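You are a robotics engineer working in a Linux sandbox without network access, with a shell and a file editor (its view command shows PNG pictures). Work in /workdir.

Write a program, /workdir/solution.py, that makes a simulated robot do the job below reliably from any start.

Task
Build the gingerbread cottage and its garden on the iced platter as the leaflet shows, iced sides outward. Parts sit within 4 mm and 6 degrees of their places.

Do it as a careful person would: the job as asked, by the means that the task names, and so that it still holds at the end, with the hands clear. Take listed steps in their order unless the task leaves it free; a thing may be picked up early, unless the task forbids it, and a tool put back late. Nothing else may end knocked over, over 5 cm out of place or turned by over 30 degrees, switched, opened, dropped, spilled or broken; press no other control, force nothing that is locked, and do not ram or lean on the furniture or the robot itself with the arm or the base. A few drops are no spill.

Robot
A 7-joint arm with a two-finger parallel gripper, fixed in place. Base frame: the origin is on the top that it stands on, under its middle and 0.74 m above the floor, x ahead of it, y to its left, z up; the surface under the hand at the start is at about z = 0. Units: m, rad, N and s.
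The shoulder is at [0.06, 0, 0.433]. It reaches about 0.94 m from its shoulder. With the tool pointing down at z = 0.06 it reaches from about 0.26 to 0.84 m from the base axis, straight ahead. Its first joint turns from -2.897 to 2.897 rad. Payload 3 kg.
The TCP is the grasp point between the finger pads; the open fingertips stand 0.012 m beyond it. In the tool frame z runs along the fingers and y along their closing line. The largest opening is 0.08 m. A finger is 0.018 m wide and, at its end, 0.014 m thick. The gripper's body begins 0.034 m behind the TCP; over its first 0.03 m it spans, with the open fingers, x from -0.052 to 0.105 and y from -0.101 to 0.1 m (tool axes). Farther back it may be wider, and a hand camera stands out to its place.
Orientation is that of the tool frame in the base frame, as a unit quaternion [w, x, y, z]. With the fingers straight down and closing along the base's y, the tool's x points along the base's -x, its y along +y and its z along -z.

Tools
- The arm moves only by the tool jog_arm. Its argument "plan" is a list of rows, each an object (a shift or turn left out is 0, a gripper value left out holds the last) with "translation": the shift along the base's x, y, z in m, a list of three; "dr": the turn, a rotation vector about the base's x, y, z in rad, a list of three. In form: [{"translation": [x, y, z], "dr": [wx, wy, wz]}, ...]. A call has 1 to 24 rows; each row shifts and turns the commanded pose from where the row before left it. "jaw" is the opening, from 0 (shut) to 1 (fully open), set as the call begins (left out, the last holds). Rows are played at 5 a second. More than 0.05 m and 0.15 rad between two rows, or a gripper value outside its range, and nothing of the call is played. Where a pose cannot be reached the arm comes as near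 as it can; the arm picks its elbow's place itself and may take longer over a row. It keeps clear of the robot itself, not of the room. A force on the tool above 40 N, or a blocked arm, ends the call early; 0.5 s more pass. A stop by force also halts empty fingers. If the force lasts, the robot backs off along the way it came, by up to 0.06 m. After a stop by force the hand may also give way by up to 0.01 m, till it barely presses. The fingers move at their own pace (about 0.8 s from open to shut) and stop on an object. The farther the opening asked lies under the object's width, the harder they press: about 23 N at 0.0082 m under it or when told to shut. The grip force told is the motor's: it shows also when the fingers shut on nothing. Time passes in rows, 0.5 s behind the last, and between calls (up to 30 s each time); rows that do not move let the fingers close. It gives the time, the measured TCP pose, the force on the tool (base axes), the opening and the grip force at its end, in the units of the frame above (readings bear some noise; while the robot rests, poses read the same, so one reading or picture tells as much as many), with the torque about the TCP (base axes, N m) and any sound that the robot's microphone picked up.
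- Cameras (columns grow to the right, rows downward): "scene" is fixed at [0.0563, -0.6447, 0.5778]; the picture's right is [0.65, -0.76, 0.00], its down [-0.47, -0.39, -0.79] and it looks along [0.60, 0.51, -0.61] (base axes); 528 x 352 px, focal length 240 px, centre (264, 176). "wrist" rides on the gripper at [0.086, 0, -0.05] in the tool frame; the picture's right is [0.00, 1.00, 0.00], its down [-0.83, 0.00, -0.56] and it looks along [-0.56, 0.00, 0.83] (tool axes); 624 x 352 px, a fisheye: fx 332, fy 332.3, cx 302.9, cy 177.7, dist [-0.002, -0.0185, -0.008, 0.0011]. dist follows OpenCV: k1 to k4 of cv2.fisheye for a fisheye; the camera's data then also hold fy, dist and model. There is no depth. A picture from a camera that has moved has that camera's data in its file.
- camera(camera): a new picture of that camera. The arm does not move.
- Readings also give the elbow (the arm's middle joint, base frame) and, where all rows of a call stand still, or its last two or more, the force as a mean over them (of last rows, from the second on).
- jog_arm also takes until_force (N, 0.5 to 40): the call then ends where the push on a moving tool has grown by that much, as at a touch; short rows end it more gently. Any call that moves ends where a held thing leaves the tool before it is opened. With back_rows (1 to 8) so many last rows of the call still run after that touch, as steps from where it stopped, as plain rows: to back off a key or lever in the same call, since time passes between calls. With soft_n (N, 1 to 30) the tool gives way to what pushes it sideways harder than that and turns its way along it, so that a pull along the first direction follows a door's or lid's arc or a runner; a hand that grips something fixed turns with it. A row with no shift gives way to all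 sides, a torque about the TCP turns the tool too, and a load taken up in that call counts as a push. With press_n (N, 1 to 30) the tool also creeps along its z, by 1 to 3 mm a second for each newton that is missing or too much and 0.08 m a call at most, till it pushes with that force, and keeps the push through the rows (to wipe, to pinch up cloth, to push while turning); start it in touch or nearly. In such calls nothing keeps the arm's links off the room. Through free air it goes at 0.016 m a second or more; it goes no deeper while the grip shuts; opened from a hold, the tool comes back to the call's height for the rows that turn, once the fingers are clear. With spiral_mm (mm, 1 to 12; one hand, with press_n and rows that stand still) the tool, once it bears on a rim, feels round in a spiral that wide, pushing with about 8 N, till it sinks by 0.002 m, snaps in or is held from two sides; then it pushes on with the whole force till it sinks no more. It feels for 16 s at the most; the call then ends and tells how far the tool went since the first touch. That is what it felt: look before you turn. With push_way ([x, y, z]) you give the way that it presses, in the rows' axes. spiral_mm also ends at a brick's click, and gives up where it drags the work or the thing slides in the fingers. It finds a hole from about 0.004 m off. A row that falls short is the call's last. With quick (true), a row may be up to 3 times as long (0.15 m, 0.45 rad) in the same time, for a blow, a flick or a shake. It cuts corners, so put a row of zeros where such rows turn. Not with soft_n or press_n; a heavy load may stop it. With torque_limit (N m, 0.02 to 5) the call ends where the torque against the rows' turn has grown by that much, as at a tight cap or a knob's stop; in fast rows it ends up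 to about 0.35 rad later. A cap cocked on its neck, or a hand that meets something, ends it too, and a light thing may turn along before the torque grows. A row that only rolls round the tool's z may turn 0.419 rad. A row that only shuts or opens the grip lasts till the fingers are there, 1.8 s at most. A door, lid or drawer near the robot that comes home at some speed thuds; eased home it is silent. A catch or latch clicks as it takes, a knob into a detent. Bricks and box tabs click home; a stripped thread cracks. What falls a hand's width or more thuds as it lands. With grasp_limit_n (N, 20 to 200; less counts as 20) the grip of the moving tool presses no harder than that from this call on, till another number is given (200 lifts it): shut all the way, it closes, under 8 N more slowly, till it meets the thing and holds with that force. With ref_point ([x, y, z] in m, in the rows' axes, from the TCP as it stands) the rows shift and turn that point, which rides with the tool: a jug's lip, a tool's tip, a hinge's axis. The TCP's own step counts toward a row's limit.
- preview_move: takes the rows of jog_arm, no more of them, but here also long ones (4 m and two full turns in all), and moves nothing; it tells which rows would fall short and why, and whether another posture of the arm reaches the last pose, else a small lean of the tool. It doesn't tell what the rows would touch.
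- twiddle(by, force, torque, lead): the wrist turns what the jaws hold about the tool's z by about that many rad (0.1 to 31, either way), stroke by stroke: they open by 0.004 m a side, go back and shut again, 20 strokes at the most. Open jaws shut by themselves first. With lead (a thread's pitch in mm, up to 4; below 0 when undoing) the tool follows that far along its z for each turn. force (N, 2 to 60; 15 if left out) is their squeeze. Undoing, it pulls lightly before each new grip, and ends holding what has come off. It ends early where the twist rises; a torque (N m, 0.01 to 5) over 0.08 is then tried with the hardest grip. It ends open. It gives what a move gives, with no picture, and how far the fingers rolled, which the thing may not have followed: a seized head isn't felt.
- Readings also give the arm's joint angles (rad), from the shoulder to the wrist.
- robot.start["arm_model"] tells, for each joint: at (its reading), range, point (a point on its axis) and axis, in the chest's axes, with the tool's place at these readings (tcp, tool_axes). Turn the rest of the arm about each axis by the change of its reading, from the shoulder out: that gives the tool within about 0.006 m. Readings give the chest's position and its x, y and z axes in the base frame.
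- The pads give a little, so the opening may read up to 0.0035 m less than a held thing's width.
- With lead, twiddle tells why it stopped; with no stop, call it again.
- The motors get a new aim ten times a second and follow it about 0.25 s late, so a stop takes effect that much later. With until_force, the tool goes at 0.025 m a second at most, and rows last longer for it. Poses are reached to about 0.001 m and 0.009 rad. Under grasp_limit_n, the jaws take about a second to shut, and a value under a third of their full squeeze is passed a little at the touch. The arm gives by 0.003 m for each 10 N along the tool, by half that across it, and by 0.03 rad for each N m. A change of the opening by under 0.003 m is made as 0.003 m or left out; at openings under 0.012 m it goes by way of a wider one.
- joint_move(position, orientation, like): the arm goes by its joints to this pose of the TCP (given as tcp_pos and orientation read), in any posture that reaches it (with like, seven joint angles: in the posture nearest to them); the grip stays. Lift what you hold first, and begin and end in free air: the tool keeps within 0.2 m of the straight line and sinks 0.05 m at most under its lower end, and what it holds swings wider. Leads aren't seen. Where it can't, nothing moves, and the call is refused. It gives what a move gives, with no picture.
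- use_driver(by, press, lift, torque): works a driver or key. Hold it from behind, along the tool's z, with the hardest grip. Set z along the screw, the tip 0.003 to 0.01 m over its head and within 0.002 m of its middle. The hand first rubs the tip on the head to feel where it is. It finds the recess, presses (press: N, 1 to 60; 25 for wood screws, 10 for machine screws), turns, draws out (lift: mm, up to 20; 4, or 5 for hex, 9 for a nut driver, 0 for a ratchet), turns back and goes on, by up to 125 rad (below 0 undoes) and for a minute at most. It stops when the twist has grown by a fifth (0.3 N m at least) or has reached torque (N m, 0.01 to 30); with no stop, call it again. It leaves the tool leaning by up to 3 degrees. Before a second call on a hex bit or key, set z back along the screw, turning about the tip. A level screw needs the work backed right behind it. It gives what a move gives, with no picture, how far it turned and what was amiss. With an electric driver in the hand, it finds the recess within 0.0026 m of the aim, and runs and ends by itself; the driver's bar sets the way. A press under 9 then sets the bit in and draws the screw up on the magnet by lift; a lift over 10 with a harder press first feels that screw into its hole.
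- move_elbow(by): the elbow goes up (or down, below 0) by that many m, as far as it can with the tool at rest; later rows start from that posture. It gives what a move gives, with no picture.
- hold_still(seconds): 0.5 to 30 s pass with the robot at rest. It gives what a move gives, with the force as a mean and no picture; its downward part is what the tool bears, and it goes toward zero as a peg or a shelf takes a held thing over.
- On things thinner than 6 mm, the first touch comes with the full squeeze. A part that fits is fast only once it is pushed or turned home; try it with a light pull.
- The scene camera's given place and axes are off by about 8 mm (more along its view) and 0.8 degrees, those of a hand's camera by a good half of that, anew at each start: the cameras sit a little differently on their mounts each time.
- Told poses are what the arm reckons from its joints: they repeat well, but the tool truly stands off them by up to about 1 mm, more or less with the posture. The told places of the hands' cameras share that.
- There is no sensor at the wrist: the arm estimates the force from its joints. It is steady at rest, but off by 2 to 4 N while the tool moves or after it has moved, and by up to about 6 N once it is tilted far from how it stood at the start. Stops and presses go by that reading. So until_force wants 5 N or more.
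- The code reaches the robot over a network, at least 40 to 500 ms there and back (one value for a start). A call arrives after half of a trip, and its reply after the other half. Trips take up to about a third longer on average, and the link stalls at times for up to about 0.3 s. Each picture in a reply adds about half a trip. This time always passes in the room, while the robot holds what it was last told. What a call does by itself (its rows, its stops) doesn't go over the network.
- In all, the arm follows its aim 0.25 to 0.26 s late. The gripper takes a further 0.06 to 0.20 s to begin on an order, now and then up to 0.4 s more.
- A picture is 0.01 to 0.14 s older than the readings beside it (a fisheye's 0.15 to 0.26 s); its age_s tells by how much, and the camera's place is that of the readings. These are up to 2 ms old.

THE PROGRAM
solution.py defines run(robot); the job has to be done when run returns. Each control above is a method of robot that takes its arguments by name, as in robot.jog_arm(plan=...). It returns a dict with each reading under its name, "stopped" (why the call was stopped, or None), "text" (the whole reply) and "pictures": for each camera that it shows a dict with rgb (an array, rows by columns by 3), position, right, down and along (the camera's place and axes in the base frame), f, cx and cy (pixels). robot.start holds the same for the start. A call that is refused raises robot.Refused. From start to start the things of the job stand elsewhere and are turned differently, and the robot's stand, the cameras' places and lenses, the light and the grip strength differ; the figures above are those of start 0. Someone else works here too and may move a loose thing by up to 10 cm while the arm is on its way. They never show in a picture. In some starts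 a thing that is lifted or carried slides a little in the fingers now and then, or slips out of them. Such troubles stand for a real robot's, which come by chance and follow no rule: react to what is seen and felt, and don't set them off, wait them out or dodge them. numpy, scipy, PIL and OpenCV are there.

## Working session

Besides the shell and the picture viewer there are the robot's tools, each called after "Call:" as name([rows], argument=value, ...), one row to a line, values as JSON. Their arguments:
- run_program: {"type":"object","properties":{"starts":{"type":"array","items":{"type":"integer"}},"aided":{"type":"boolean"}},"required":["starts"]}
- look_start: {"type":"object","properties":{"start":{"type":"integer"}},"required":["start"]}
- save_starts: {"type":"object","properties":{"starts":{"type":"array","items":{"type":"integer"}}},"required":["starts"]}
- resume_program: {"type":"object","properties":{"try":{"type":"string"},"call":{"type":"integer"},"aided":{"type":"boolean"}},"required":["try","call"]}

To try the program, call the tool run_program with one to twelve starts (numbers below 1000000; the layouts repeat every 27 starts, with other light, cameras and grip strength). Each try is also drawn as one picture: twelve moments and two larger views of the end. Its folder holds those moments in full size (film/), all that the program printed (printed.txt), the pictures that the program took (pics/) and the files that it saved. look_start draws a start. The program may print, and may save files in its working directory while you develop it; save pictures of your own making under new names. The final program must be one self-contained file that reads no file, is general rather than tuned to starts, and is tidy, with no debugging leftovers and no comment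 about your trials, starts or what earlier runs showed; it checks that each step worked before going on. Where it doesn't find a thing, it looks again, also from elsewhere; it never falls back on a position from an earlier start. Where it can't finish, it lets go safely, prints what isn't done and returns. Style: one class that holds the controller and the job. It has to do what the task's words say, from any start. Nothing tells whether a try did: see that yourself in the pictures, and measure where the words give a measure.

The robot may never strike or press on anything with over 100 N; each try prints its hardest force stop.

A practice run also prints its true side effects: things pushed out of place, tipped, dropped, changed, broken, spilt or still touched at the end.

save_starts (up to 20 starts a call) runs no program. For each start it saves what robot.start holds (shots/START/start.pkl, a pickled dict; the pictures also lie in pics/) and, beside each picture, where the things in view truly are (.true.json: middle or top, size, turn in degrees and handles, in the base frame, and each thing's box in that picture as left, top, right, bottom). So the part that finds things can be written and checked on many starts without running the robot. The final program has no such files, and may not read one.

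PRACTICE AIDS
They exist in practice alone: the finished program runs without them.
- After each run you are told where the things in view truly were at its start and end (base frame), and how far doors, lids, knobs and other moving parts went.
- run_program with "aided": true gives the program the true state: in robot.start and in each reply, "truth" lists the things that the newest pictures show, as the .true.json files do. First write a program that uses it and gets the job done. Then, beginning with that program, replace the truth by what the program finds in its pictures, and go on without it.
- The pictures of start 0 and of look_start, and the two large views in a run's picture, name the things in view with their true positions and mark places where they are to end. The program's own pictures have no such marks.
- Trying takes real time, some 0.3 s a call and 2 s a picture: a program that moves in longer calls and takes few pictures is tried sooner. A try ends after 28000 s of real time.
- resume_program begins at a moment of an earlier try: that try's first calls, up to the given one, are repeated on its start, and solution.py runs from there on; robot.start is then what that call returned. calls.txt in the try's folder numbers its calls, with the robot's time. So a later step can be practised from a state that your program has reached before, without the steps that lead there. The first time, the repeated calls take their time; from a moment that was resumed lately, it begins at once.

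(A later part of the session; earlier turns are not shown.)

```bash
cd /workdir; sed -n 1,400p src/d_class.py
```

```text
# ---------------------------------------------------------------- the controller and the job

class Dropped(Exception):
    """The held part has left the fingers."""


class Stuck(Exception):
    """A move or a grip did not work out; the step may be tried again."""


FIXED = np.zeros(6)
LOOSE = np.array([4, 4, 4, 0.07, 0.07, 0.07])
TRIES = 16  # actions that one step of the leaflet may take
PATIENCE = 4  # how often the same trouble may come up in one step
GRIPS = 4  # how many grips a lollipop bears
BACK = 45.0  # how far the hand draws back to be clear of a part
SAG = 16.0  # room kept under a carried part, in case it slides in the fingers
COMFORT = 520.0  # distance from the shoulder's axis at which the hand turns most freely


def slack_of(part, upright):
    return LOOSE * (1, 1, 0.02 if upright and KINDS[part.name].rack else 1, not upright, not upright, 1)


class CottageBuilder:
    def __init__(self, robot):
        self.robot = robot
        self.rng = np.random.default_rng(0)
        self.mount = np.eye(4)  # the hand camera's true pose in its told frame
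        self.offset = np.zeros(3)  # from the tool's told place to where the camera's told place puts it
        self.arm_error = np.eye(4)  # takes the told pose of the tool to its true one, hereabouts
        self.platter = self.leaflet = self.held = self.board_colour = None
        self.furniture, self.racks, self.parts = [], [], []
        start, model = robot.start, robot.start["arm_model"]
        chest = frame(*np.array(start["chest position"]) * 1000)
        chest[:3, :3] = np.array(start["chest axes"]).T
        self.home_joints, self.limits = np.array(model["at"]), np.array(model["range"])
        self.pivots = carry_points(chest, np.array(model["point"]) * 1000)
        self.axes = unit(np.array(model["axis"]) @ chest[:3, :3].T)
        self.crosses = np.array([np.cross(np.eye(3), axis) for axis in self.axes])
        self.home_tool = frame(*np.array(model["tcp"]) * 1000)
        self.home_tool[:3, :3] = np.array(model["tool_axes"]).T
        self.home_tool = chest @ self.home_tool
        self.note(start)
        self.camera_to_tool = inv(make_view(start["pictures"]["wrist"], self.mount).told) @ self.told

    # ------------------------------------------------------------ the arm's geometry

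    def forward(self, joints):
        """The tool's pose, and a point on and the direction of each joint's axis."""
        angles = (joints - self.home_joints)[:, None, None]
        turns = np.eye(3) + np.sin(angles) * self.crosses + (1 - np.cos(angles)) * self.crosses @ self.crosses
        link, points, axes = np.eye(4), np.empty((7, 3)), np.empty((7, 3))
        for i in range(7):
            points[i], axes[i] = link[:3, :3] @ self.pivots[i] + link[:3, 3], link[:3, :3] @ self.axes[i]
            link[:3, :3] = link[:3, :3] @ turns[i]
            link[:3, 3] = points[i] - link[:3, :3] @ self.pivots[i]
        return link @ self.home_tool, points, axes

    def inverse(self, pose, joints):
        """Joint angles near the given ones for a pose, and how far they keep from their limits (rad)."""
        low, high = self.limits.T
        for count in range(60):
            tool, points, axes = self.forward(joints)
            error = np.r_[(pose[:3, 3] - tool[:3, 3]) / 1000, 0.3 * cv2.Rodrigues(pose[:3, :3] @ tool[:3, :3].T)[0].ravel()]
            jacobian = np.r_[np.cross(axes, tool[:3, 3] - points).T / 1000, 0.3 * axes.T]
            pseudo = jacobian.T @ inv(jacobian @ jacobian.T + 1e-4 * np.eye(6))
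            ease = -0.6 * ((2 * joints - low - high) / (high - low)) ** 7 - 0.1 * joints * (np.arange(7) == 2)
            step = pseudo @ error + (ease - pseudo @ jacobian @ ease) * (count < 50)
            if abs(step).max() < 1e-3:
                break
            joints = np.clip(joints + step * min(1, 0.4 / abs(step).max()), low, high)
        elbow_bend, elbow_swing = joints[3] - 0.47, 1 - abs(joints[2])
        return joints, min((joints - low).min(), (high - joints).min(), elbow_bend, elbow_swing) if norm(error) < 1e-3 else -1

    def posture(self, pose):
        heading = np.arctan2(pose[1, 3], pose[0, 3] - self.pivots[0, 0])
        return max((self.inverse(pose, np.array([heading, 0.3, 0, 2, 0, 0.8, roll])) for roll in (-2.6, -0.8, 1)),
                   key=lambda found: found[1])

    def reachable(self, pose, spare=0.08):
        joints, margin = self.posture(pose)
        return margin > spare and self.arm_room(joints) > 5

    # ------------------------------------------------------------ keeping clear

    def scenery(self, without=None):
        return self.furniture + self.racks + [p for p in self.parts if p.found and p is not self.held and p is not without]

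    def obstacles(self, without=None):
        return self.scenery(without) + ([self.leaflet] if self.leaflet else [])

    def room(self, tool, enough, opening=None, without=None, laden=False):
        """How far the hand at that pose (if laden, with what it holds) is from everything else, up to enough."""
        movers = [Record(shape=fingers(round(min(80, opening or self.opening))), pose=tool), Record(shape=PALM, pose=tool)]
        if laden and self.held:
            movers += [Record(shape=self.held.shape, pose=shifted(tool @ self.held.in_hand, -UP * sag)) for sag in (0, SAG)]
        return clearance(movers, self.obstacles(without), enough)

    def arm_room(self, joints):
        points = self.forward(joints)[1]
        links = [Record(shape=ARM_LINK, pose=frame(*(points[5] + (points[3] - points[5]) * k))) for k in (0, 0.25, 0.5)]
        return clearance(links, self.obstacles(), 20)

    def route(self, start, goal, spin=0.0):
        """Poses from start to goal, turning by about spin, and no higher than it takes to clear everything."""
        swing = Rotation.from_rotvec(turn_between(start, goal))
        yaw = 2 * np.arctan2(*swing.as_quat()[2:])
        yaw += 2 * np.pi * np.round((spin - yaw) / (2 * np.pi))
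        lean = (Rotation.from_rotvec(-yaw * UP) * swing).as_rotvec()
        count = int(max(1, np.ceil(max(norm(goal[:2, 3] - start[:2, 3]) / 15, abs(yaw) / 0.12, norm(lean) / 0.1))))
        margin = 12 if not self.held else 30 if self.held.slid else 9
        poses = []
        for share in np.linspace(0, 1, count + 1):
            pose = twist(np.r_[0, 0, 0, share * yaw * UP]) @ twist(np.r_[0, 0, 0, share * lean]) @ start
            pose[:3, 3] = np.r_[(start + share * (goal - start))[:2, 3], min(start[2, 3], goal[2, 3])]
            while (room := self.room(pose, margin, laden=True)) < margin:
                pose[2, 3] += max(3, margin - room)
            poses.append(pose)
        heights = ndimage.maximum_filter1d([pose[2, 3] for pose in poses], 3)
        heights[0], heights[-1] = max(heights[0], start[2, 3]), max(heights[-1], goal[2, 3])
        heights = np.minimum(np.maximum.accumulate(heights), np.maximum.accumulate(heights[::-1])[::-1])
        for pose, height in zip(poses, heights):
            pose[2, 3] = height
        return poses + [goal]

    # ------------------------------------------------------------ moving

    def note(self, reply):
        self.aim = self.told = frame(*np.array(reply["tcp_pos"]) * 1000 + self.offset)
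        self.told[:3, :3] = Rotation.from_quat(np.roll(reply["orientation"], -1)).as_matrix()
        self.joints, self.opening, self.squeeze = np.array(reply["joint angles"]), reply["opening"] * 1000, reply["gripper_force"]

    @property
    def tool(self):
        return self.arm_error @ self.told

    def grips(self, hold):
        return max(0.45 * hold.width, hold.width - 8) < self.opening < hold.width + 3.5 and self.squeeze > 0.8

    def act(self, control, **arguments):
        """Runs a control of the robot; tells whether it ran to its end."""
        try:
            reply = control(**arguments)
        except self.robot.Refused as refusal:
            raise Stuck(str(refusal)) from refusal
        self.note(reply)
        if self.held and not self.grips(self.held.grip):
            part, self.held = self.held, None
            back = (part.taken_from - self.tool)[:3, 3]
            part.pose, part.found = shifted(self.tool @ part.in_hand, back * min(1, 55 / norm(back))), False
            raise Dropped("it slipped from the fingers")
        return not reply["stopped"]

    def follow(self, poses, step=40, **options):
        """Takes the tool through the poses at up to step mm a row; tells whether nothing stopped it."""
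        rows, aim = [], self.aim
        for pose in poses:
            pose = inv(self.arm_error) @ pose
            move = motion(aim, pose)
            if abs(move).max() > 1e-6:
                count = int(np.ceil(max(norm(move[:3]) / step, norm(move[3:]) / min(0.14, step / 100))))
                rows += [{"translation": list(move[:3] / count / 1000), "dr": list(move[3:] / count)}] * count
            aim = pose
        rows += [{}] * (1 if rows else 3)
        if not all(self.act(self.robot.jog_arm, plan=rows[i:i + 24], **options) for i in range(0, len(rows), 24)):
            return False
        distance, angle = gap(self.told, aim)
        if distance < 1.5 and angle < 0.8:  # the joints' own play is not worth chasing in full
            self.aim = twist(0.6 * motion(self.told, aim), self.told[:3, 3]) @ self.told
        return True

    def set_jaws(self, opening):
        if abs(min(opening, 80) - self.opening) > 3:
            self.follow([], jaw=min(1.0, opening / 80))

    def slide_to(self, goal, spin=0.0):
        self.follow(self.route(self.tool, goal, spin), 20 if self.held else 40)
        distance, angle = gap(self.tool, goal)
        return distance < 5 and angle < 3

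    def perch(self, pose, joints, height):
        """A pose well above the given one that the same posture reaches, and its joint angles."""
        pose = shifted(pose, UP * max(0, height - pose[2, 3]))
        outward = pose[:2, 3] - self.pivots[0, :2]
        for radius in np.linspace(max(norm(outward), 330), COMFORT, 12):
            pose[:2, 3] = self.pivots[0, :2] + unit(outward) * radius
            found, margin = self.inverse(pose, joints)
            if margin > 0.06:
                break
        return pose, found

    def hop(self, joints, splits=3):
        """Goes to these joint angles, in shorter moves where a long one is refused."""
        pose = self.forward(joints)[0]
        try:
            self.act(self.robot.joint_move, position=list(pose[:3, 3] / 1000), like=list(joints),
                     orientation=list(np.roll(Rotation.from_matrix(pose[:3, :3]).as_quat(), 1)))
        except Stuck:
            if not splits:
                raise
            self.hop((self.joints + joints) / 2, splits - 1)
            self.hop(joints, splits - 1)

    def swing_to(self, goal, joints):
        """Goes up, changes the arm's posture by its joints and comes down at the goal."""
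        for count, height in product((2, 3, 5), range(230, 520, 55)):
            (start, first), (_, last) = self.perch(self.tool, self.joints, height), self.perch(goal, joints, height)
            stops = [self.perch(self.forward(angles)[0], angles, height)[1] for angles in np.linspace(first, last, count)[1:-1]] + [last]
            if all(self.room(self.forward(angles)[0], 35, laden=True) >= 35
                   for leg in zip([first] + stops, stops) for angles in np.linspace(*leg, 13)):
                if gap(self.tool, start)[0] > 5:
                    self.slide_to(start)
                for stop in stops:
                    self.hop(stop)
                break
        return self.slide_to(goal)

    def joints_for(self, goal):
        """Joint angles for a pose: near the present ones, unless another posture has much more to spare."""
        (joints, margin), (near, near_margin) = self.posture(goal), self.inverse(goal, self.joints)
        return near if near_margin > min(0.25, margin - 0.05) else joints

    def travel(self, goal):
        """Takes the hand to a pose in free air."""
        joints = self.joints_for(goal)
        change = joints - self.joints
        if (self.held or abs(change).max() < 0.8) and self.slide_to(goal, change[0] + change[2] - change[6]):
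            return
        if not self.swing_to(goal, joints):
            raise Stuck("the hand did not get to where it should")

    # ------------------------------------------------------------ looking

    def look(self):
        view = make_view(self.robot.camera(camera="wrist")["pictures"]["wrist"], self.mount)
        view.fingers, view.hand, view.to_tool = fingers(round(self.opening)), self.told, inv(view.pose) @ self.told
        return view if self.board_colour is None else classify(view, self.board_colour)

    def look_from(self, eye, target):
        """A picture of target from eye, or from as near to it as the arm gets."""
        outward = eye[:2] - self.pivots[0, :2]
        for pull in np.linspace(0, 1, 9):
            at = eye + np.r_[unit(outward) * (COMFORT - norm(outward)), 60] * pull
            along, options = unit(target - at), []
            for heading in np.radians([0, 90, 180, 270]):
                right = unit(np.cross(self.platter.pose[:3, :2] @ [np.cos(heading), np.sin(heading)], along))
                camera = frame(*at)
                camera[:3, :3] = np.array([right, np.cross(along, right), along]).T
                tool = camera @ self.camera_to_tool
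                if tool[2, 2] < -0.72 and self.room(tool, 25) >= 25 and self.reachable(tool, 0.2):
                    options.append(tool)
            if options:
                with suppress(Stuck):
                    self.travel(min(options, key=lambda tool: norm(self.joints_for(tool) - self.joints)))
                break
        return self.look()

    def on_platter(self, *point):
        return carry_points(self.platter.pose, point)

    def find_platter(self):
        """Looks down from several places till the platter's beads show."""
        self.follow([shifted(self.tool, UP * max(0, 400 - self.tool[2, 3]))], jaw=0.3)
        for radius, heading in product((500, 380, 620), (10, 45, -25, 80, -60)):
            self.travel(frame(yaw=heading) @ frame(radius, 0, 420, pitch=205))
            view = self.look()
            score, pose = spot_platter(view)
            if score > 0.35:
                colour = board_colour_in(view, pose)
                found = Record(shape=platter(), pose=pose)
                fit([classify(view, colour)], [(found, [8, 8, 8, 0.01, 0.01, 0.03])], [], (8, 5, 3, 2), (0, 0))
                if found.share > 0.4 and found.matched > 150:
                    self.platter, self.board_colour = found, colour
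                    return
        raise Stuck("the iced platter was not found")

    def calibrate(self):
        """Finds how the camera sits on the hand, and the platter's exact pose, from views all round it."""
        rough = self.platter.pose
        rough = frame(*rough[:2, 3], 0, np.degrees(np.arctan2(rough[1, 0], rough[0, 0])))
        self.furniture = [self.platter, Record(shape=shape([box((-120, 200), (-390, 390), (0, BOARD_TOP), BOARD, 8)]), pose=rough),
                          Record(shape=shape([box((-600, 210), (-600, 600), (-40, 0), OTHER, 50)]), pose=rough)]
        self.leaflet = Record(shape=LEAFLET_ROOM, pose=rough)
        beads, sightings, views = BEADS[::7], [], []
        for heading, lean, distance in ((0, 15, 270), (-90, 40, 220), (90, 40, 220), (180, 15, 220), (180, 45, 230)):
            camera = rough @ frame(10, 0, PLATTER_TOP, heading) @ frame(pitch=-lean) @ frame(z=distance, yaw=90, roll=180)
            if not self.reachable(camera @ self.camera_to_tool):
                continue
            self.travel(camera @ self.camera_to_tool)
            view, seen = self.look(), Record(shape=self.platter.shape, pose=rough)
            fit([view], [(seen, [8, 8, 8, 0.02, 0.02, 0.02])], [], (20, 14, 10, 6, 4, 3, 2, 2), (0, 0))
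            if seen.share > 0.55:
                views.append(view)
                sightings.append(carry_points(inv(view.told) @ seen.pose, beads))
        if len(views) < 3:
            raise Stuck("the platter was not seen well enough")

        def misfit(x):
            where = carry_points(rough @ twist(x[6:]), beads)
            return np.concatenate([(carry_points(view.told @ twist(x[:6]), seen) - where).ravel() / 2.5
                                   for view, seen in zip(views, sightings)]
                                  + [x / [5, 5, 5, 0.01, 0.01, 0.01, 50, 50, 0.5, 0.002, 0.002, 1]])

        x = least_squares(misfit, np.zeros(12), x_scale=np.repeat([1, 0.005, 1, 0.005], 3)).x
        self.mount = twist(x[:6])
        for body in self.furniture:
            body.pose = rough @ twist(x[6:])
        rows = np.concatenate([np.c_[view.hand[:3, :3], np.eye(3)] for view in views] + [0.3 * np.eye(6)[3:]])
        apart = np.concatenate([(view.told - view.hand)[:3, 3] for view in views] + [np.zeros(3)])
        self.offset = np.linalg.lstsq(rows, apart, rcond=None)[0][3:]
        self.aim = self.told = shifted(self.told, self.offset)
        for view in views:
            view.pose = view.told @ self.mount
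            view.to_tool = inv(view.pose) @ shifted(view.hand, self.offset)
        self.board_colour = board_colour_in(views[0], self.platter.pose)
        return [classify(view, self.board_colour) for view in views]

    def views_round(self, x, y, turn=0):
        """Pictures of a spot (in the platter's frame) from above and from four sides."""
        target = self.on_platter(x, y, 30)
        eyes = [frame(x, y, 0, turn) @ [dx, dy, z, 1] for dx, dy, z in
                ((-150, -60, 310), (-40, 130, 300), (0, 0, 340), (50, -130, 300), (160, 50, 280))]
        return [self.look_from(self.on_platter(*eye[:3]), target) for eye in eyes]

    def best_match(self, candidates, views, upright):
        """Fits (part, pose) candidates to the views; gives the part that matches best its pose, and returns it."""
        fits = []
        for part, part.pose in candidates:
            rack = [Record(shape=KINDS[part.name].rack, pose=part.pose)] if upright and KINDS[part.name].rack else []
            fit(views, [(part, slack_of(part, upright))], self.scenery(part) + rack, (8, 6, 4, 3, 2), (0, 0))
            fits.append((part.matched * part.share, part, part.share, part.pose))
        _, part, part.share, part.pose = max(fits, key=lambda found: found[0])
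        return part

    def recognise(self, views, upright):
        """Gives the parts that are not yet found the poses in which the views show them."""
        corner, size = (frame(-125, -395), (330, 790, 145)) if upright else (frame(-230, -500), (460, 1000, 180))
        hull = carve(views, self.scenery(), self.leaflet, self.platter.pose @ corner, size)
        for body in self.scenery()[len(self.furniture):]:
            erase(hull, body, 3)
        tried, guesses, fresh = {name: [] for name in KINDS}, {}, []
        while kinds := {part.name: part for part in self.parts if not part.found and len(tried[part.name]) < 7}:
            guesses = {name: guesses.get(name) or seek(name, hull, upright, self.rng, tried[name]) for name in kinds}
            name = max(kinds, key=lambda n: (guesses[n][0] - 0.2) * KINDS[n].shape.radius ** 0.5)
            best, pose = guesses.pop(name)
            if best < 0.25:
                break
            poses = [pose]
            while len(poses) < (2 if upright else 6) and (
                    rival := seek(name, hull, upright, self.rng, tried[name] + poses))[0] > 0.7 * best:
                poses.append(rival[1])
            alike = [part for part in kinds.values() if KINDS[part.name].rack is KINDS[name].rack and upright] or [kinds[name]]
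            part = self.best_match(product(alike, poses), views, upright)
            part.found = part.share > 0.33 and part.matched > 60
            if part.found:
                fresh.append(part)
                erase(hull, part, 9)
                guesses = {name: (score, pose) for name, (score, pose) in guesses.items() if pose is not None
                           and norm(carry_points(pose, KINDS[name].shape.centre) - centre_of(part)) > 70}
            else:
                tried[name] += poses + [pose]
        return self.confirm(fresh, views, upright)

    def confirm(self, fresh, views, upright):
        """Adjusts the views and freshly found parts to each other; keeps those that then match, each the right way round."""
        racks = {part: Record(shape=KINDS[part.name].rack, pose=part.pose) for part in fresh if upright and KINDS[part.name].rack}
        known = [self.platter] + [part for part in self.parts if part.found and part not in fresh]
        fit(views, [(body, FIXED) for body in known] + [(part, slack_of(part, upright)) for part in fresh],
            self.furniture[1:] + self.racks + list(racks.values()), drift=(1.0, 0.003))
        for part in fresh:
            part.found, part.views = part.share > 0.42, [] if upright else list(views)
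            if part.found and part in racks:
                racks[part].pose = part.pose
                self.racks.append(racks[part])
        fresh = [part for part in fresh if part.found]
        for first, second in combinations(fresh, 2):
            if {first.name, second.name} in LOOK_ALIKES:
                self.tell_apart(first, second, views)
        for part in fresh:
            if part.name == "candy stick":
                part.pose = rolled_upright(part)
            if not KINDS[part.name].two_faced and iced_side(part, views, self.scenery()) < 0:
                part.pose = part.pose @ frame(yaw=180)
            if part.home is None:
                part.home = part.pose
        return fresh

    def tell_apart(self, first, second, views):
        """Lets two parts of like outline change places if the ground shows through them so."""
        vote = 0
        for view, sign in product(views, (1, -1)):
            shown = render(view, self.scenery() + [hand_in(view)])[2]
            first.pose, second.pose = second.pose, first.pose
            open_here = np.isin(shown, (BOARD, WALNUT, OTHER)) & (render(view, self.scenery() + [hand_in(view)])[2] == DOUGH)
            covered = np.where(shown == BOARD, view.like[BOARD][::2, ::2], view.like[DOUGH][::2, ::2]) - 0.5
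            vote += sign * covered[open_here].sum()
        if vote > 0:
```

```bash
cd /workdir; sed -n 400,800p src/d_class.py
```

```text
        if vote > 0:
            first.pose, second.pose = second.pose, first.pose

    def survey(self, views):
        """Finds every part of the kit on the board."""
        self.parts = [Record(name=name, shape=sort.shape, pose=None, found=False, place=None, home=None, gripped=0, views=[], missed=[])
                      for name, sort in KINDS.items() for _ in range(sort.count)]
        for turn in (0, 90):
            views = views + self.views_round(40, 280, turn) + self.views_round(40, -280, turn)
            for upright in (True, True, False)[:3 if turn else 2]:
                self.recognise(views, upright)
                if all(part.found for part in self.parts):
                    return

    def track_platter(self, views):
        """Follows the platter, with what stands on it, where it has been pushed."""
        for pose in chain([self.platter.pose], (spot_platter(view)[1] for view in views)):
            seen = Record(shape=self.platter.shape, pose=pose)
            fit(views, [(seen, [8, 8, 0, 0, 0, 0.03])], self.scenery()[1:], (12, 8, 5, 3, 2), (0, 0))
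            if seen.share > 0.45 or seen.expected < 400:
                break
        if seen.share > 0.45 and seen.matched > 200 and max(gap(seen.pose, self.platter.pose, bead)[0] for bead in BEADS) > 2:
            push = seen.pose @ inv(self.platter.pose)
            for body in [self.platter] + [part for part in self.parts if part.place]:
                body.pose = push @ body.pose

    def review(self, views):
        """Holds all known parts against the views, and looks closer at those that do not match."""
        self.track_platter(views)
        known = [part for part in self.parts if part.found]
        fit(views, [(body, FIXED) for body in [self.platter] + known], self.furniture[1:] + self.racks, (5, 3, 2))
        for part in [part for part in known if part.expected > 100 and part.share < 0.3]:
            with suppress(Stuck):
                self.inspect(part)

    def spot_of(self, part):
        return carry_points(inv(self.platter.pose), centre_of(part))[:2]

    def find_again(self, part):
        """Searches for a part round where it was last, and then all over the board."""
        self.follow([shifted(self.tool, UP * max(0, 200 - self.tool[2, 3]))], 10)
        self.set_jaws(25)
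        last = np.zeros(2) if part.pose is None else self.spot_of(part)
        turn = self.rng.uniform(0, 90)
        for spot in sorted([last, (40, 0), (40, 280), (40, -280), (-150, 0)], key=lambda spot: norm(last - spot)):
            views = self.views_round(*spot, turn)
            self.review(views)
            if fresh := self.recognise(views, False):
                views += self.views_round(*self.spot_of(fresh[0]), turn + 90)
                for glimpsed in fresh:
                    glimpsed.found = False
                self.recognise(views, False)
            if part.found:
                return
        raise Stuck(f"the {part.name} was not found")

    def register(self, views, part=None):
        """Learns the arm's error hereabouts from the platter and what stands on it; with part, measures that too."""
        anchors = [self.platter] + [p for p in self.parts if p.place and p is not part]
        others = [body for body in self.scenery(part) if not any(body is anchor for anchor in anchors)]
        if self.held:
            others.append(Record(shape=self.held.shape, pose=self.told @ self.held.in_hand))
        fit(views, [(body, FIXED) for body in anchors] + ([(part, LOOSE)] if part else []), others,
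            (12, 8, 5, 3, 2, 2) if part else (6, 4, 3, 2))
        self.arm_error = views[-1].pose @ inv(views[-1].told @ self.mount)

    def locate(self, part, views):
        """Fits a part's pose to new views and to those taken since it was last touched.

        One that was set at its place is only taken to have left it if another pose matches clearly better.
        """
        before = part.pose
        for other in self.parts:
            other.views = other.views + views if other is part else []
        self.register(part.views, part)
        if part.share < 0.7:
            guesses = [frame(z=7, pitch=pitch, roll=roll) @ frame(z=-7) for pitch, roll in product((-19, -10, 0, 10, 19), (-11, 0, 11))]
            guesses += [frame(y=y) for y in (-18, -9, 9, 18)]
            self.best_match(product([part], [part.pose] + [before @ guess for guess in guesses]), part.views, False)
            self.register(part.views, part)
        stayed = Record(shape=part.shape, pose=before)
        for body in (stayed, part):
            fit(views, [(body, FIXED)], self.scenery(part), ())
        if part.place and part.matched * part.share <= 1.6 * stayed.matched * stayed.share and stayed.share > 0.22:
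            part.pose = before
        elif part.share < (0.37 if part.pose[2, 2] > 0.9 else 0.5):
            part.pose, part.found, part.place, part.views = before, False, None, []
            raise Stuck(f"the {part.name} is not where it was")
        elif self.hole_of(part) is not None:
            self.true_up(part)
        if part.place and not self.sits(part, part.place):
            part.place = None

    def hole_of(self, part):
        """The middle of the floor of the hole that a lollipop stands in, or None."""
        floors = [self.on_platter(*spot, PLATTER_TOP) for spot in GUMDROPS] + [r.pose[:3, 3] for r in self.racks if r.shape is HOLDER]
        if KINDS[part.name].rack is HOLDER and part.pose[2, 2] > 0.9:
            return next((floor for floor in floors if norm(floor - part.pose[:3, 3]) < 6), None)

    def true_up(self, part):
        """Sharpens a lollipop's pose: it balances plumb till it is touched, and then rests against its hole's rim."""
        floor, head = self.hole_of(part), carry_points(part.pose, HEAD * UP)
        off = (head - floor) * (1, 1, 0)
        plumb = not part.gripped and part.pose[2, 2] > np.cos(np.radians(4.5))
        axis = UP if plumb else unit(head - floor - RIM * UP - unit(off) * min(norm(off), PLAY))
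        part.pose = twist(np.r_[0, 0, 0, np.cross(part.pose[:3, 2], axis)], head) @ part.pose
        part.pose[2, 3] = floor[2]

    def inspect(self, part):
        """Measures a part's pose from above."""
        face, foot = part.pose[:3, 0] * (1 if part.pose[2, 0] > -0.3 else -1), part.pose[:3, 1]
        eyes = [centre_of(part) + 185 * unit(UP + out * face + along * foot) for out, along in ((0.45, -0.45), (0.45, 0.45), (-0.3, 0))]
        part.views = []
        self.locate(part, [self.look_from(eye, centre_of(part)) for eye in eyes])

    def measure(self, part, hold):
        """Measures a part's pose from both sides of where the hand takes it."""
        views = []
        for side in sorted((-55, 55), key=lambda y: gap(self.tool, part.pose @ hold.pose @ frame(y=y))[0]):
            for back, rise in ((55, 0), (55, 30), (80, 40), (60, 80), (100, 80)):
                pose = shifted(part.pose @ hold.pose @ frame(y=side, z=-back), UP * rise)
                if self.room(pose, 12) >= 12 and self.reachable(pose):
                    self.travel(pose)
                    views.append(self.look())
                    break
            else:
                views.append(self.look_from(centre_of(part) + 200 * UP + side * (part.pose @ hold.pose)[:3, 1], centre_of(part)))
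        self.locate(part, views)

    # ------------------------------------------------------------ picking and placing

    def has_room(self, part, tool, opening):
        return (tool[2, 2] < -0.3 and self.room(tool, 1, opening, part) > -0.5
                and all(self.room(tool @ frame(z=-back), 2, opening, part) > 0.5 for back in (15, 30, BACK)))

    def can_hold(self, part, hold, *spots):
        """Whether the hand gets to and away from the part at these spots with that grip; each spot keeps the answers."""
        tests = (lambda tool: self.has_room(part, tool, hold.width + 9),
                 lambda tool: self.reachable(tool) and self.reachable(tool @ frame(z=-BACK), 0.05))
        for (stage, test), spot in product(enumerate(tests), spots):
            if (hold, stage) not in spot.holds:
                spot.holds[hold, stage] = test(spot.pose @ hold.pose)
            if not spot.holds[hold, stage]:
                return False
        return True

    def transfer(self, part, start, holds, goals):
        """The best and most upright of the grips that takes a part from start to one of the goals, and that goal; or None."""
        options = [(hold.cost + round((start.pose[2] + goal.pose[2]) @ hold.pose[:, 2], 1), hold, goal) for hold in holds
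                   if start.pose[2] @ hold.pose[:, 2] < -0.3 for goal in goals if goal.pose[2] @ hold.pose[:, 2] < -0.3]
        return next(((hold, goal) for _, hold, goal in sorted(options, key=lambda option: option[0])
                     if self.can_hold(part, hold, start, goal)), None)

    def goals(self, part, target):
        turn = self.platter.pose[:3, :3]
        return [place(part.name, self.platter.pose @ target.pose @ frame(yaw=yaw), target.depth, turn @ target.way, target.above)
                for yaw in (0, 180)[:1 + KINDS[part.name].two_faced]]

    def rests(self, part):
        """The ways in which a part can stand in the free racks, or else lie where it was found."""
        if not KINDS[part.name].rack:
            yield place(part.name, part.home, 5)
        taken = [centre_of(p)[:2] for p in self.parts if p.found and p is not part]
        free = [rack for rack in self.racks if rack.shape is KINDS[part.name].rack
                and all(norm(spot - rack.pose[:2, 3]) > 30 for spot in taken)]
        for rack, roll, yaw in product(sorted(free, key=lambda rack: gap(rack.pose, part.pose)[0]), KINDS[part.name].rolls, (0, 180)):
            corners = carry_points(frame(roll=roll), part.shape.corners)
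            seat = frame(0, -(corners[:, 1].min() + corners[:, 1].max()) / 2, -corners[:, 2].min(), roll=roll)
            yield place(part.name, rack.pose @ frame(yaw=yaw) @ seat, rack.shape.high[2])

    def beds(self, part):
        """Level spots on the board, the platter or empty racks where a part can lie flat, the nearer ones first."""
        eye = self.on_platter(0, 0, 1e4)
        rays = unit(self.on_platter(*product(range(-190, 205, 3), range(-460, 460, 3), [0])) - eye)
        depth, owner, _ = cast(eye, rays, self.obstacles(part))
        ground = eye + rays * depth[:, None] + np.outer(owner >= len(self.furniture + self.racks), 50 * UP)
        flat = frame(pitch=-90 * np.sign(part.pose[2, 0])) @ frame(*-part.shape.cloud.mean(0))
        spots = [self.platter.pose @ frame(*spot) for spot in product(range(-80, 161, 20), range(-330, 331, 30), [0], range(0, 360, 30))]
        compass = [[1, 1, 0, -1, -1, -1, 0, 1], [0, 1, 1, 1, 0, -1, -1, -1]]
        for spot in sorted(spots, key=lambda spot: norm(spot[:3, 3] - centre_of(part)) + self.rng.uniform(0, 150)):
            near = ground[(abs(ground[:, :2] - spot[:2, 3]) < part.shape.radius).all(1)]
            under = near[depth_inside(part.shape.solids, carry_points(inv(spot @ flat), near) * (0, 1, 1)) > -3]
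            top = under[:, 2].max()
            if top < 40 and ((under[under[:, 2] > top - 2.5, :2] - spot[:2, 3]) @ compass).max(0).min() > 10:
                yield place(part.name, shifted(spot @ flat, UP * (top + 4 - spot[2, 3])), 3)

    def to_bed(self, part, here, holds, ends):
        """A grip across the rim, and a clear spot to lay the part on from which a leaning grip raises it to one of the ends."""
        across = list(islice((hold for hold in holds if not hold.by_faces and self.can_hold(part, hold, here)), 30))
        side = np.sign(part.pose[2, 0])
        raising = list(islice((hold for hold in grips_of(part.name) if across and -0.85 < side * hold.pose[0, 2] < -0.5
                               and (side * carry_points(hold.pose, PALM.corners)[:, 0]).min() > -2
                               and any(self.can_hold(part, hold, end) for end in ends)), 3))
        for bed in self.beds(part) if raising else ():
            around = [place(part.name, shifted(bed.pose, off), 0) for off in product((3, -3), (3, -3), [0])]
            if any(self.can_hold(part, hold, *around) for hold in raising) and (found := self.transfer(part, here, across, [bed])):
                return found

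    def plan(self, part, goals):
        """A grip and where to take the part with it: to a goal, or else to a rack or a clear spot for a better grip."""
        here, grips = place(part.name, part.pose, 0), grips_of(part.name)
        if found := self.transfer(part, here, [hold for hold in KINDS[part.name].grips if hold not in part.missed], goals):
            return found
        holds = [hold for hold in grips if hold not in part.missed and self.has_room(part, part.pose @ hold.pose, hold.width + 9)]
        firm = [hold for hold in grips if hold.by_faces and hold.cost < 2]
        ends, passed, rests = goals, [], list(self.rests(part))
        while holds and ends:
            if found := self.transfer(part, here, holds, ends) or passed and self.to_bed(part, here, holds, passed + ends):
                return found
            passed += ends
            ends = [rest for rest in rests if rest not in passed and self.transfer(part, rest, firm, ends)]
        raise Stuck(f"no grip takes the {part.name} to its place")

    def pick(self, part, hold):
        tool = part.pose @ hold.pose
        self.set_jaws(hold.width + next((extra for extra in (18, 12) if self.has_room(part, tool, hold.width + extra)), 9))
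        self.travel(tool @ frame(z=-BACK))
        self.follow([tool], 5, until_force=10)
        if gap(self.tool, tool)[0] < 3:
            self.follow([], jaw=0, grasp_limit_n=20)
        part.views = []
        if not self.grips(hold):
            self.let_go(part, hold)
            part.found, part.place = False, None
            raise Stuck(f"the fingers did not close on the {part.name}")
        off = inv(self.tool) @ part.pose @ hold.pose
        part.in_hand = frame(off[0, 3], 0, off[2, 3], pitch=np.degrees(np.arctan2(off[0, 2], off[2, 2]))) @ inv(hold.pose)
        part.grip, part.place, part.taken_from, part.slid, self.held = hold, None, part.pose, False, part
        part.gripped += 1
        if self.hole_of(part) is not None:
            self.follow([shifted(self.tool, part.pose[:3, 2] * 18)], 3)
        lift = 6
        while lift < 100 and clearance([Record(shape=part.shape, pose=shifted(part.pose, UP * lift))], self.obstacles(), 5) < 5:
            lift += 2
        self.follow([shifted(tool, UP * lift)], 5)

    def let_go(self, part, hold):
        """Opens as far as there is room, so that the fingers do not drag the part, and draws back."""
        self.held = None
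        openings = [min(80, hold.width + extra) for extra in ((26, 20, 14, 8) if KINDS[part.name].rack is HOLDER else (8,))]
        self.follow([], jaw=next((wide for wide in openings if self.room(self.tool, 2, wide, part) > 1), openings[-1]) / 80)
        self.follow([self.tool @ frame(z=-BACK)], 8)

    def put(self, part, goal):
        """Lowers the held part into the goal, feeling for the way in where it catches, and lets go of it."""
        landing = goal.pose @ frame(*goal.above)
        across = landing[:3, 0]
        first, second = (np.cross(goal.way, across), across)[::1 if part.grip.by_faces else -1]
        first = landing[:3, 1] if goal.above.any() else first
        nudges = [first * k for k in (0, 1.2, -1.2, 2.4, -2.4)] + [second * k for k in (1.2, -1.2)]

        def tool(height, nudge=0.0):
            return shifted(landing, goal.way * height + nudge) @ inv(part.in_hand)

        height = goal.depth + SAG + 8
        self.travel(tool(height))
        for count, nudge in enumerate(nudges):
            if count < 2:
                self.register([self.look()])
            self.follow([tool(height, nudge)], 5)
            if height < 15 or self.follow([tool(10, nudge)], 3, until_force=10):
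                self.follow([tool(0, nudge)], 2, until_force=10)
            height = (self.tool - tool(0))[:3, 3] @ goal.way
            if height < (2.5 if goal.depth < 12 else 7):
                return self.settle(part, goal)
            part.slid = height > goal.depth + 3
            if part.slid:
                break
            height += 4
            self.follow([tool(height, nudge)], 2)
        self.follow([shifted(self.tool, goal.way * max(0, goal.depth + SAG + 8 - height))], 4)
        raise Stuck(f"the {part.name} slid in the fingers" if part.slid else f"the {part.name} does not go home")

    def settle(self, part, goal):
        """Lets go of a part that has got to its goal."""
        if goal.above.any():
            self.follow([goal.pose @ inv(part.in_hand)], 1, until_force=6)
        part.pose = self.tool @ part.in_hand
        if self.hole_of(part) is not None:
            self.balance(part, shifted(goal.pose @ inv(part.in_hand), UP * max(0, (part.pose - goal.pose)[2, 3] - 1)))
        self.let_go(part, part.grip)

    def balance(self, part, seat):
        """Presses a lollipop on the floor of its hole and eases the grip, so that it stays upright.

        One that leaned when it was taken is first trued against the hole's wall, and left standing there.
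        """
        aside = part.pose[:3, 1] * 1.6 * (part.taken_from[2, 2] < 0.999)
        if aside.any():
            self.follow([shifted(seat, 2 * UP - 1.6 * aside)], 1)
            self.follow([shifted(seat, 2 * UP + aside)], 1)
        self.follow([shifted(seat, aside - 1.2 * UP)], 1)
        self.held = None
        self.follow([], jaw=(self.opening + 2.8) / 80)
        self.follow([])

    def put_back(self, part):
        """Sets the held part down in its rack, or where it was taken from if the hand does not get there so."""
        homes = sorted((part.home, part.home @ frame(yaw=180)), key=lambda pose: gap(pose, part.taken_from)[1])
        home = next((pose for pose in homes if self.can_hold(part, part.grip, place(part.name, pose, 0))), part.taken_from)
        self.travel(shifted(home, UP * 55) @ inv(part.in_hand))
        self.follow([home @ inv(part.in_hand)], 2, until_force=10)
        part.pose, part.found = home, not part.slid
        self.let_go(part, part.grip)

    # ------------------------------------------------------------ the job

    def nearest_goal(self, part, target):
        return min(self.goals(part, target), key=lambda goal: gap(part.pose, goal.pose)[1])

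    def sits(self, part, target):
        distance, angle = gap(part.pose, self.nearest_goal(part, target).pose, part.shape.centre)
        return distance < 3 and angle < 4.5

    def in_the_way(self, part, target):
        """The uppermost other part that bars the way to one of the leaflet's places, if any."""
        goal = self.goals(part, target)[0]
        path = [Record(shape=part.shape, pose=shifted(goal.pose, goal.way * height)) for height in (6, 20, 45)]
        barring = [other for other in self.parts if other is not part and clearance(path, [other], 0) < -2.5]
        return max(barring, key=lambda other: centre_of(other)[2], default=None)

    def move(self, part, goals):
        hold, goal = self.plan(part, goals)
        planned = part.pose
        self.measure(part, hold)
        if gap(planned @ hold.pose, part.pose @ hold.pose)[0] > 5:
            raise Stuck(f"the {part.name} has shifted")
        part.missed.append(hold)
        self.pick(part, hold)
        self.put(part, goal)
        part.missed = []

    def advance(self, target):
        """Does the next thing that one of the leaflet's steps needs, and looks at what came of it."""
        if self.held:
            self.put_back(self.held)
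            self.review(self.views_round(0, 0))
            return
        for part in self.parts:
            if not part.found:
                self.find_again(part)
                return
        spot = self.on_platter(*target.pose[:3, 3])
        part = min((p for p in self.parts if p.name == target.name and not p.place),
                   key=lambda p: (norm(p.pose[:3, 3] - spot) > 30, gap(p.pose, p.home)[0] < 10, norm(centre_of(p)[:2])))
        if not self.sits(part, target):
            if other := self.in_the_way(part, target):
                self.move(other, list(self.rests(other)))
                self.inspect(other)
                return
            self.move(part, self.goals(part, target))
        part.place = target if self.sits(part, target) else None
        self.inspect(part)

    def open_steps(self):
        return [target for target in LEAFLET if not any(part.place is target for part in self.parts)]

    def next_steps(self):
        """The open steps, but for a lollipop that leans in its gumdrop and would break if it were gripped yet again."""
        spared = [part.name for part in self.parts if part.found and part is not self.held and part.gripped >= GRIPS
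                  and (floor := self.hole_of(part)) is not None and floor[2] > PLATTER_TOP - 5]
        return [target for target in self.open_steps() if target.name not in spared]

    def check_all(self):
        self.set_jaws(25)
        self.review(self.views_round(0, 0))
        for part in self.parts:
            if part.place and self.hole_of(part) is not None:
                self.inspect(part)

    def assemble(self):
        """Works through the leaflet's steps, always at the first one that is open, and checks the whole at the end."""
        tries, troubles = Counter(), Counter()
        while steps := self.next_steps():
            tries[steps[0]] += 1
            if tries[steps[0]] > TRIES:
                raise Stuck(f"the {steps[0].name} does not stay at its place")
            try:
                self.advance(steps[0])
                if not self.next_steps():
                    self.check_all()
            except (Dropped, Stuck) as trouble:
                troubles[steps[0], str(trouble)] += 1
                if troubles[steps[0], str(trouble)] == PATIENCE:
                    raise Stuck(str(trouble)) from trouble

    def build(self):
        try:
            self.find_platter()
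            self.survey(self.calibrate())
            self.assemble()
        except Stuck as trouble:
            print("Stopped:", trouble)
        with suppress(Dropped, Stuck):
            if self.held:
                self.put_back(self.held)
        with suppress(Dropped, Stuck):
            self.follow([shifted(self.tool, UP * max(0, 260 - self.tool[2, 3]))], 10)
        if self.open_steps():
            print("Not in place:", ", ".join(target.name for target in self.open_steps()))
```

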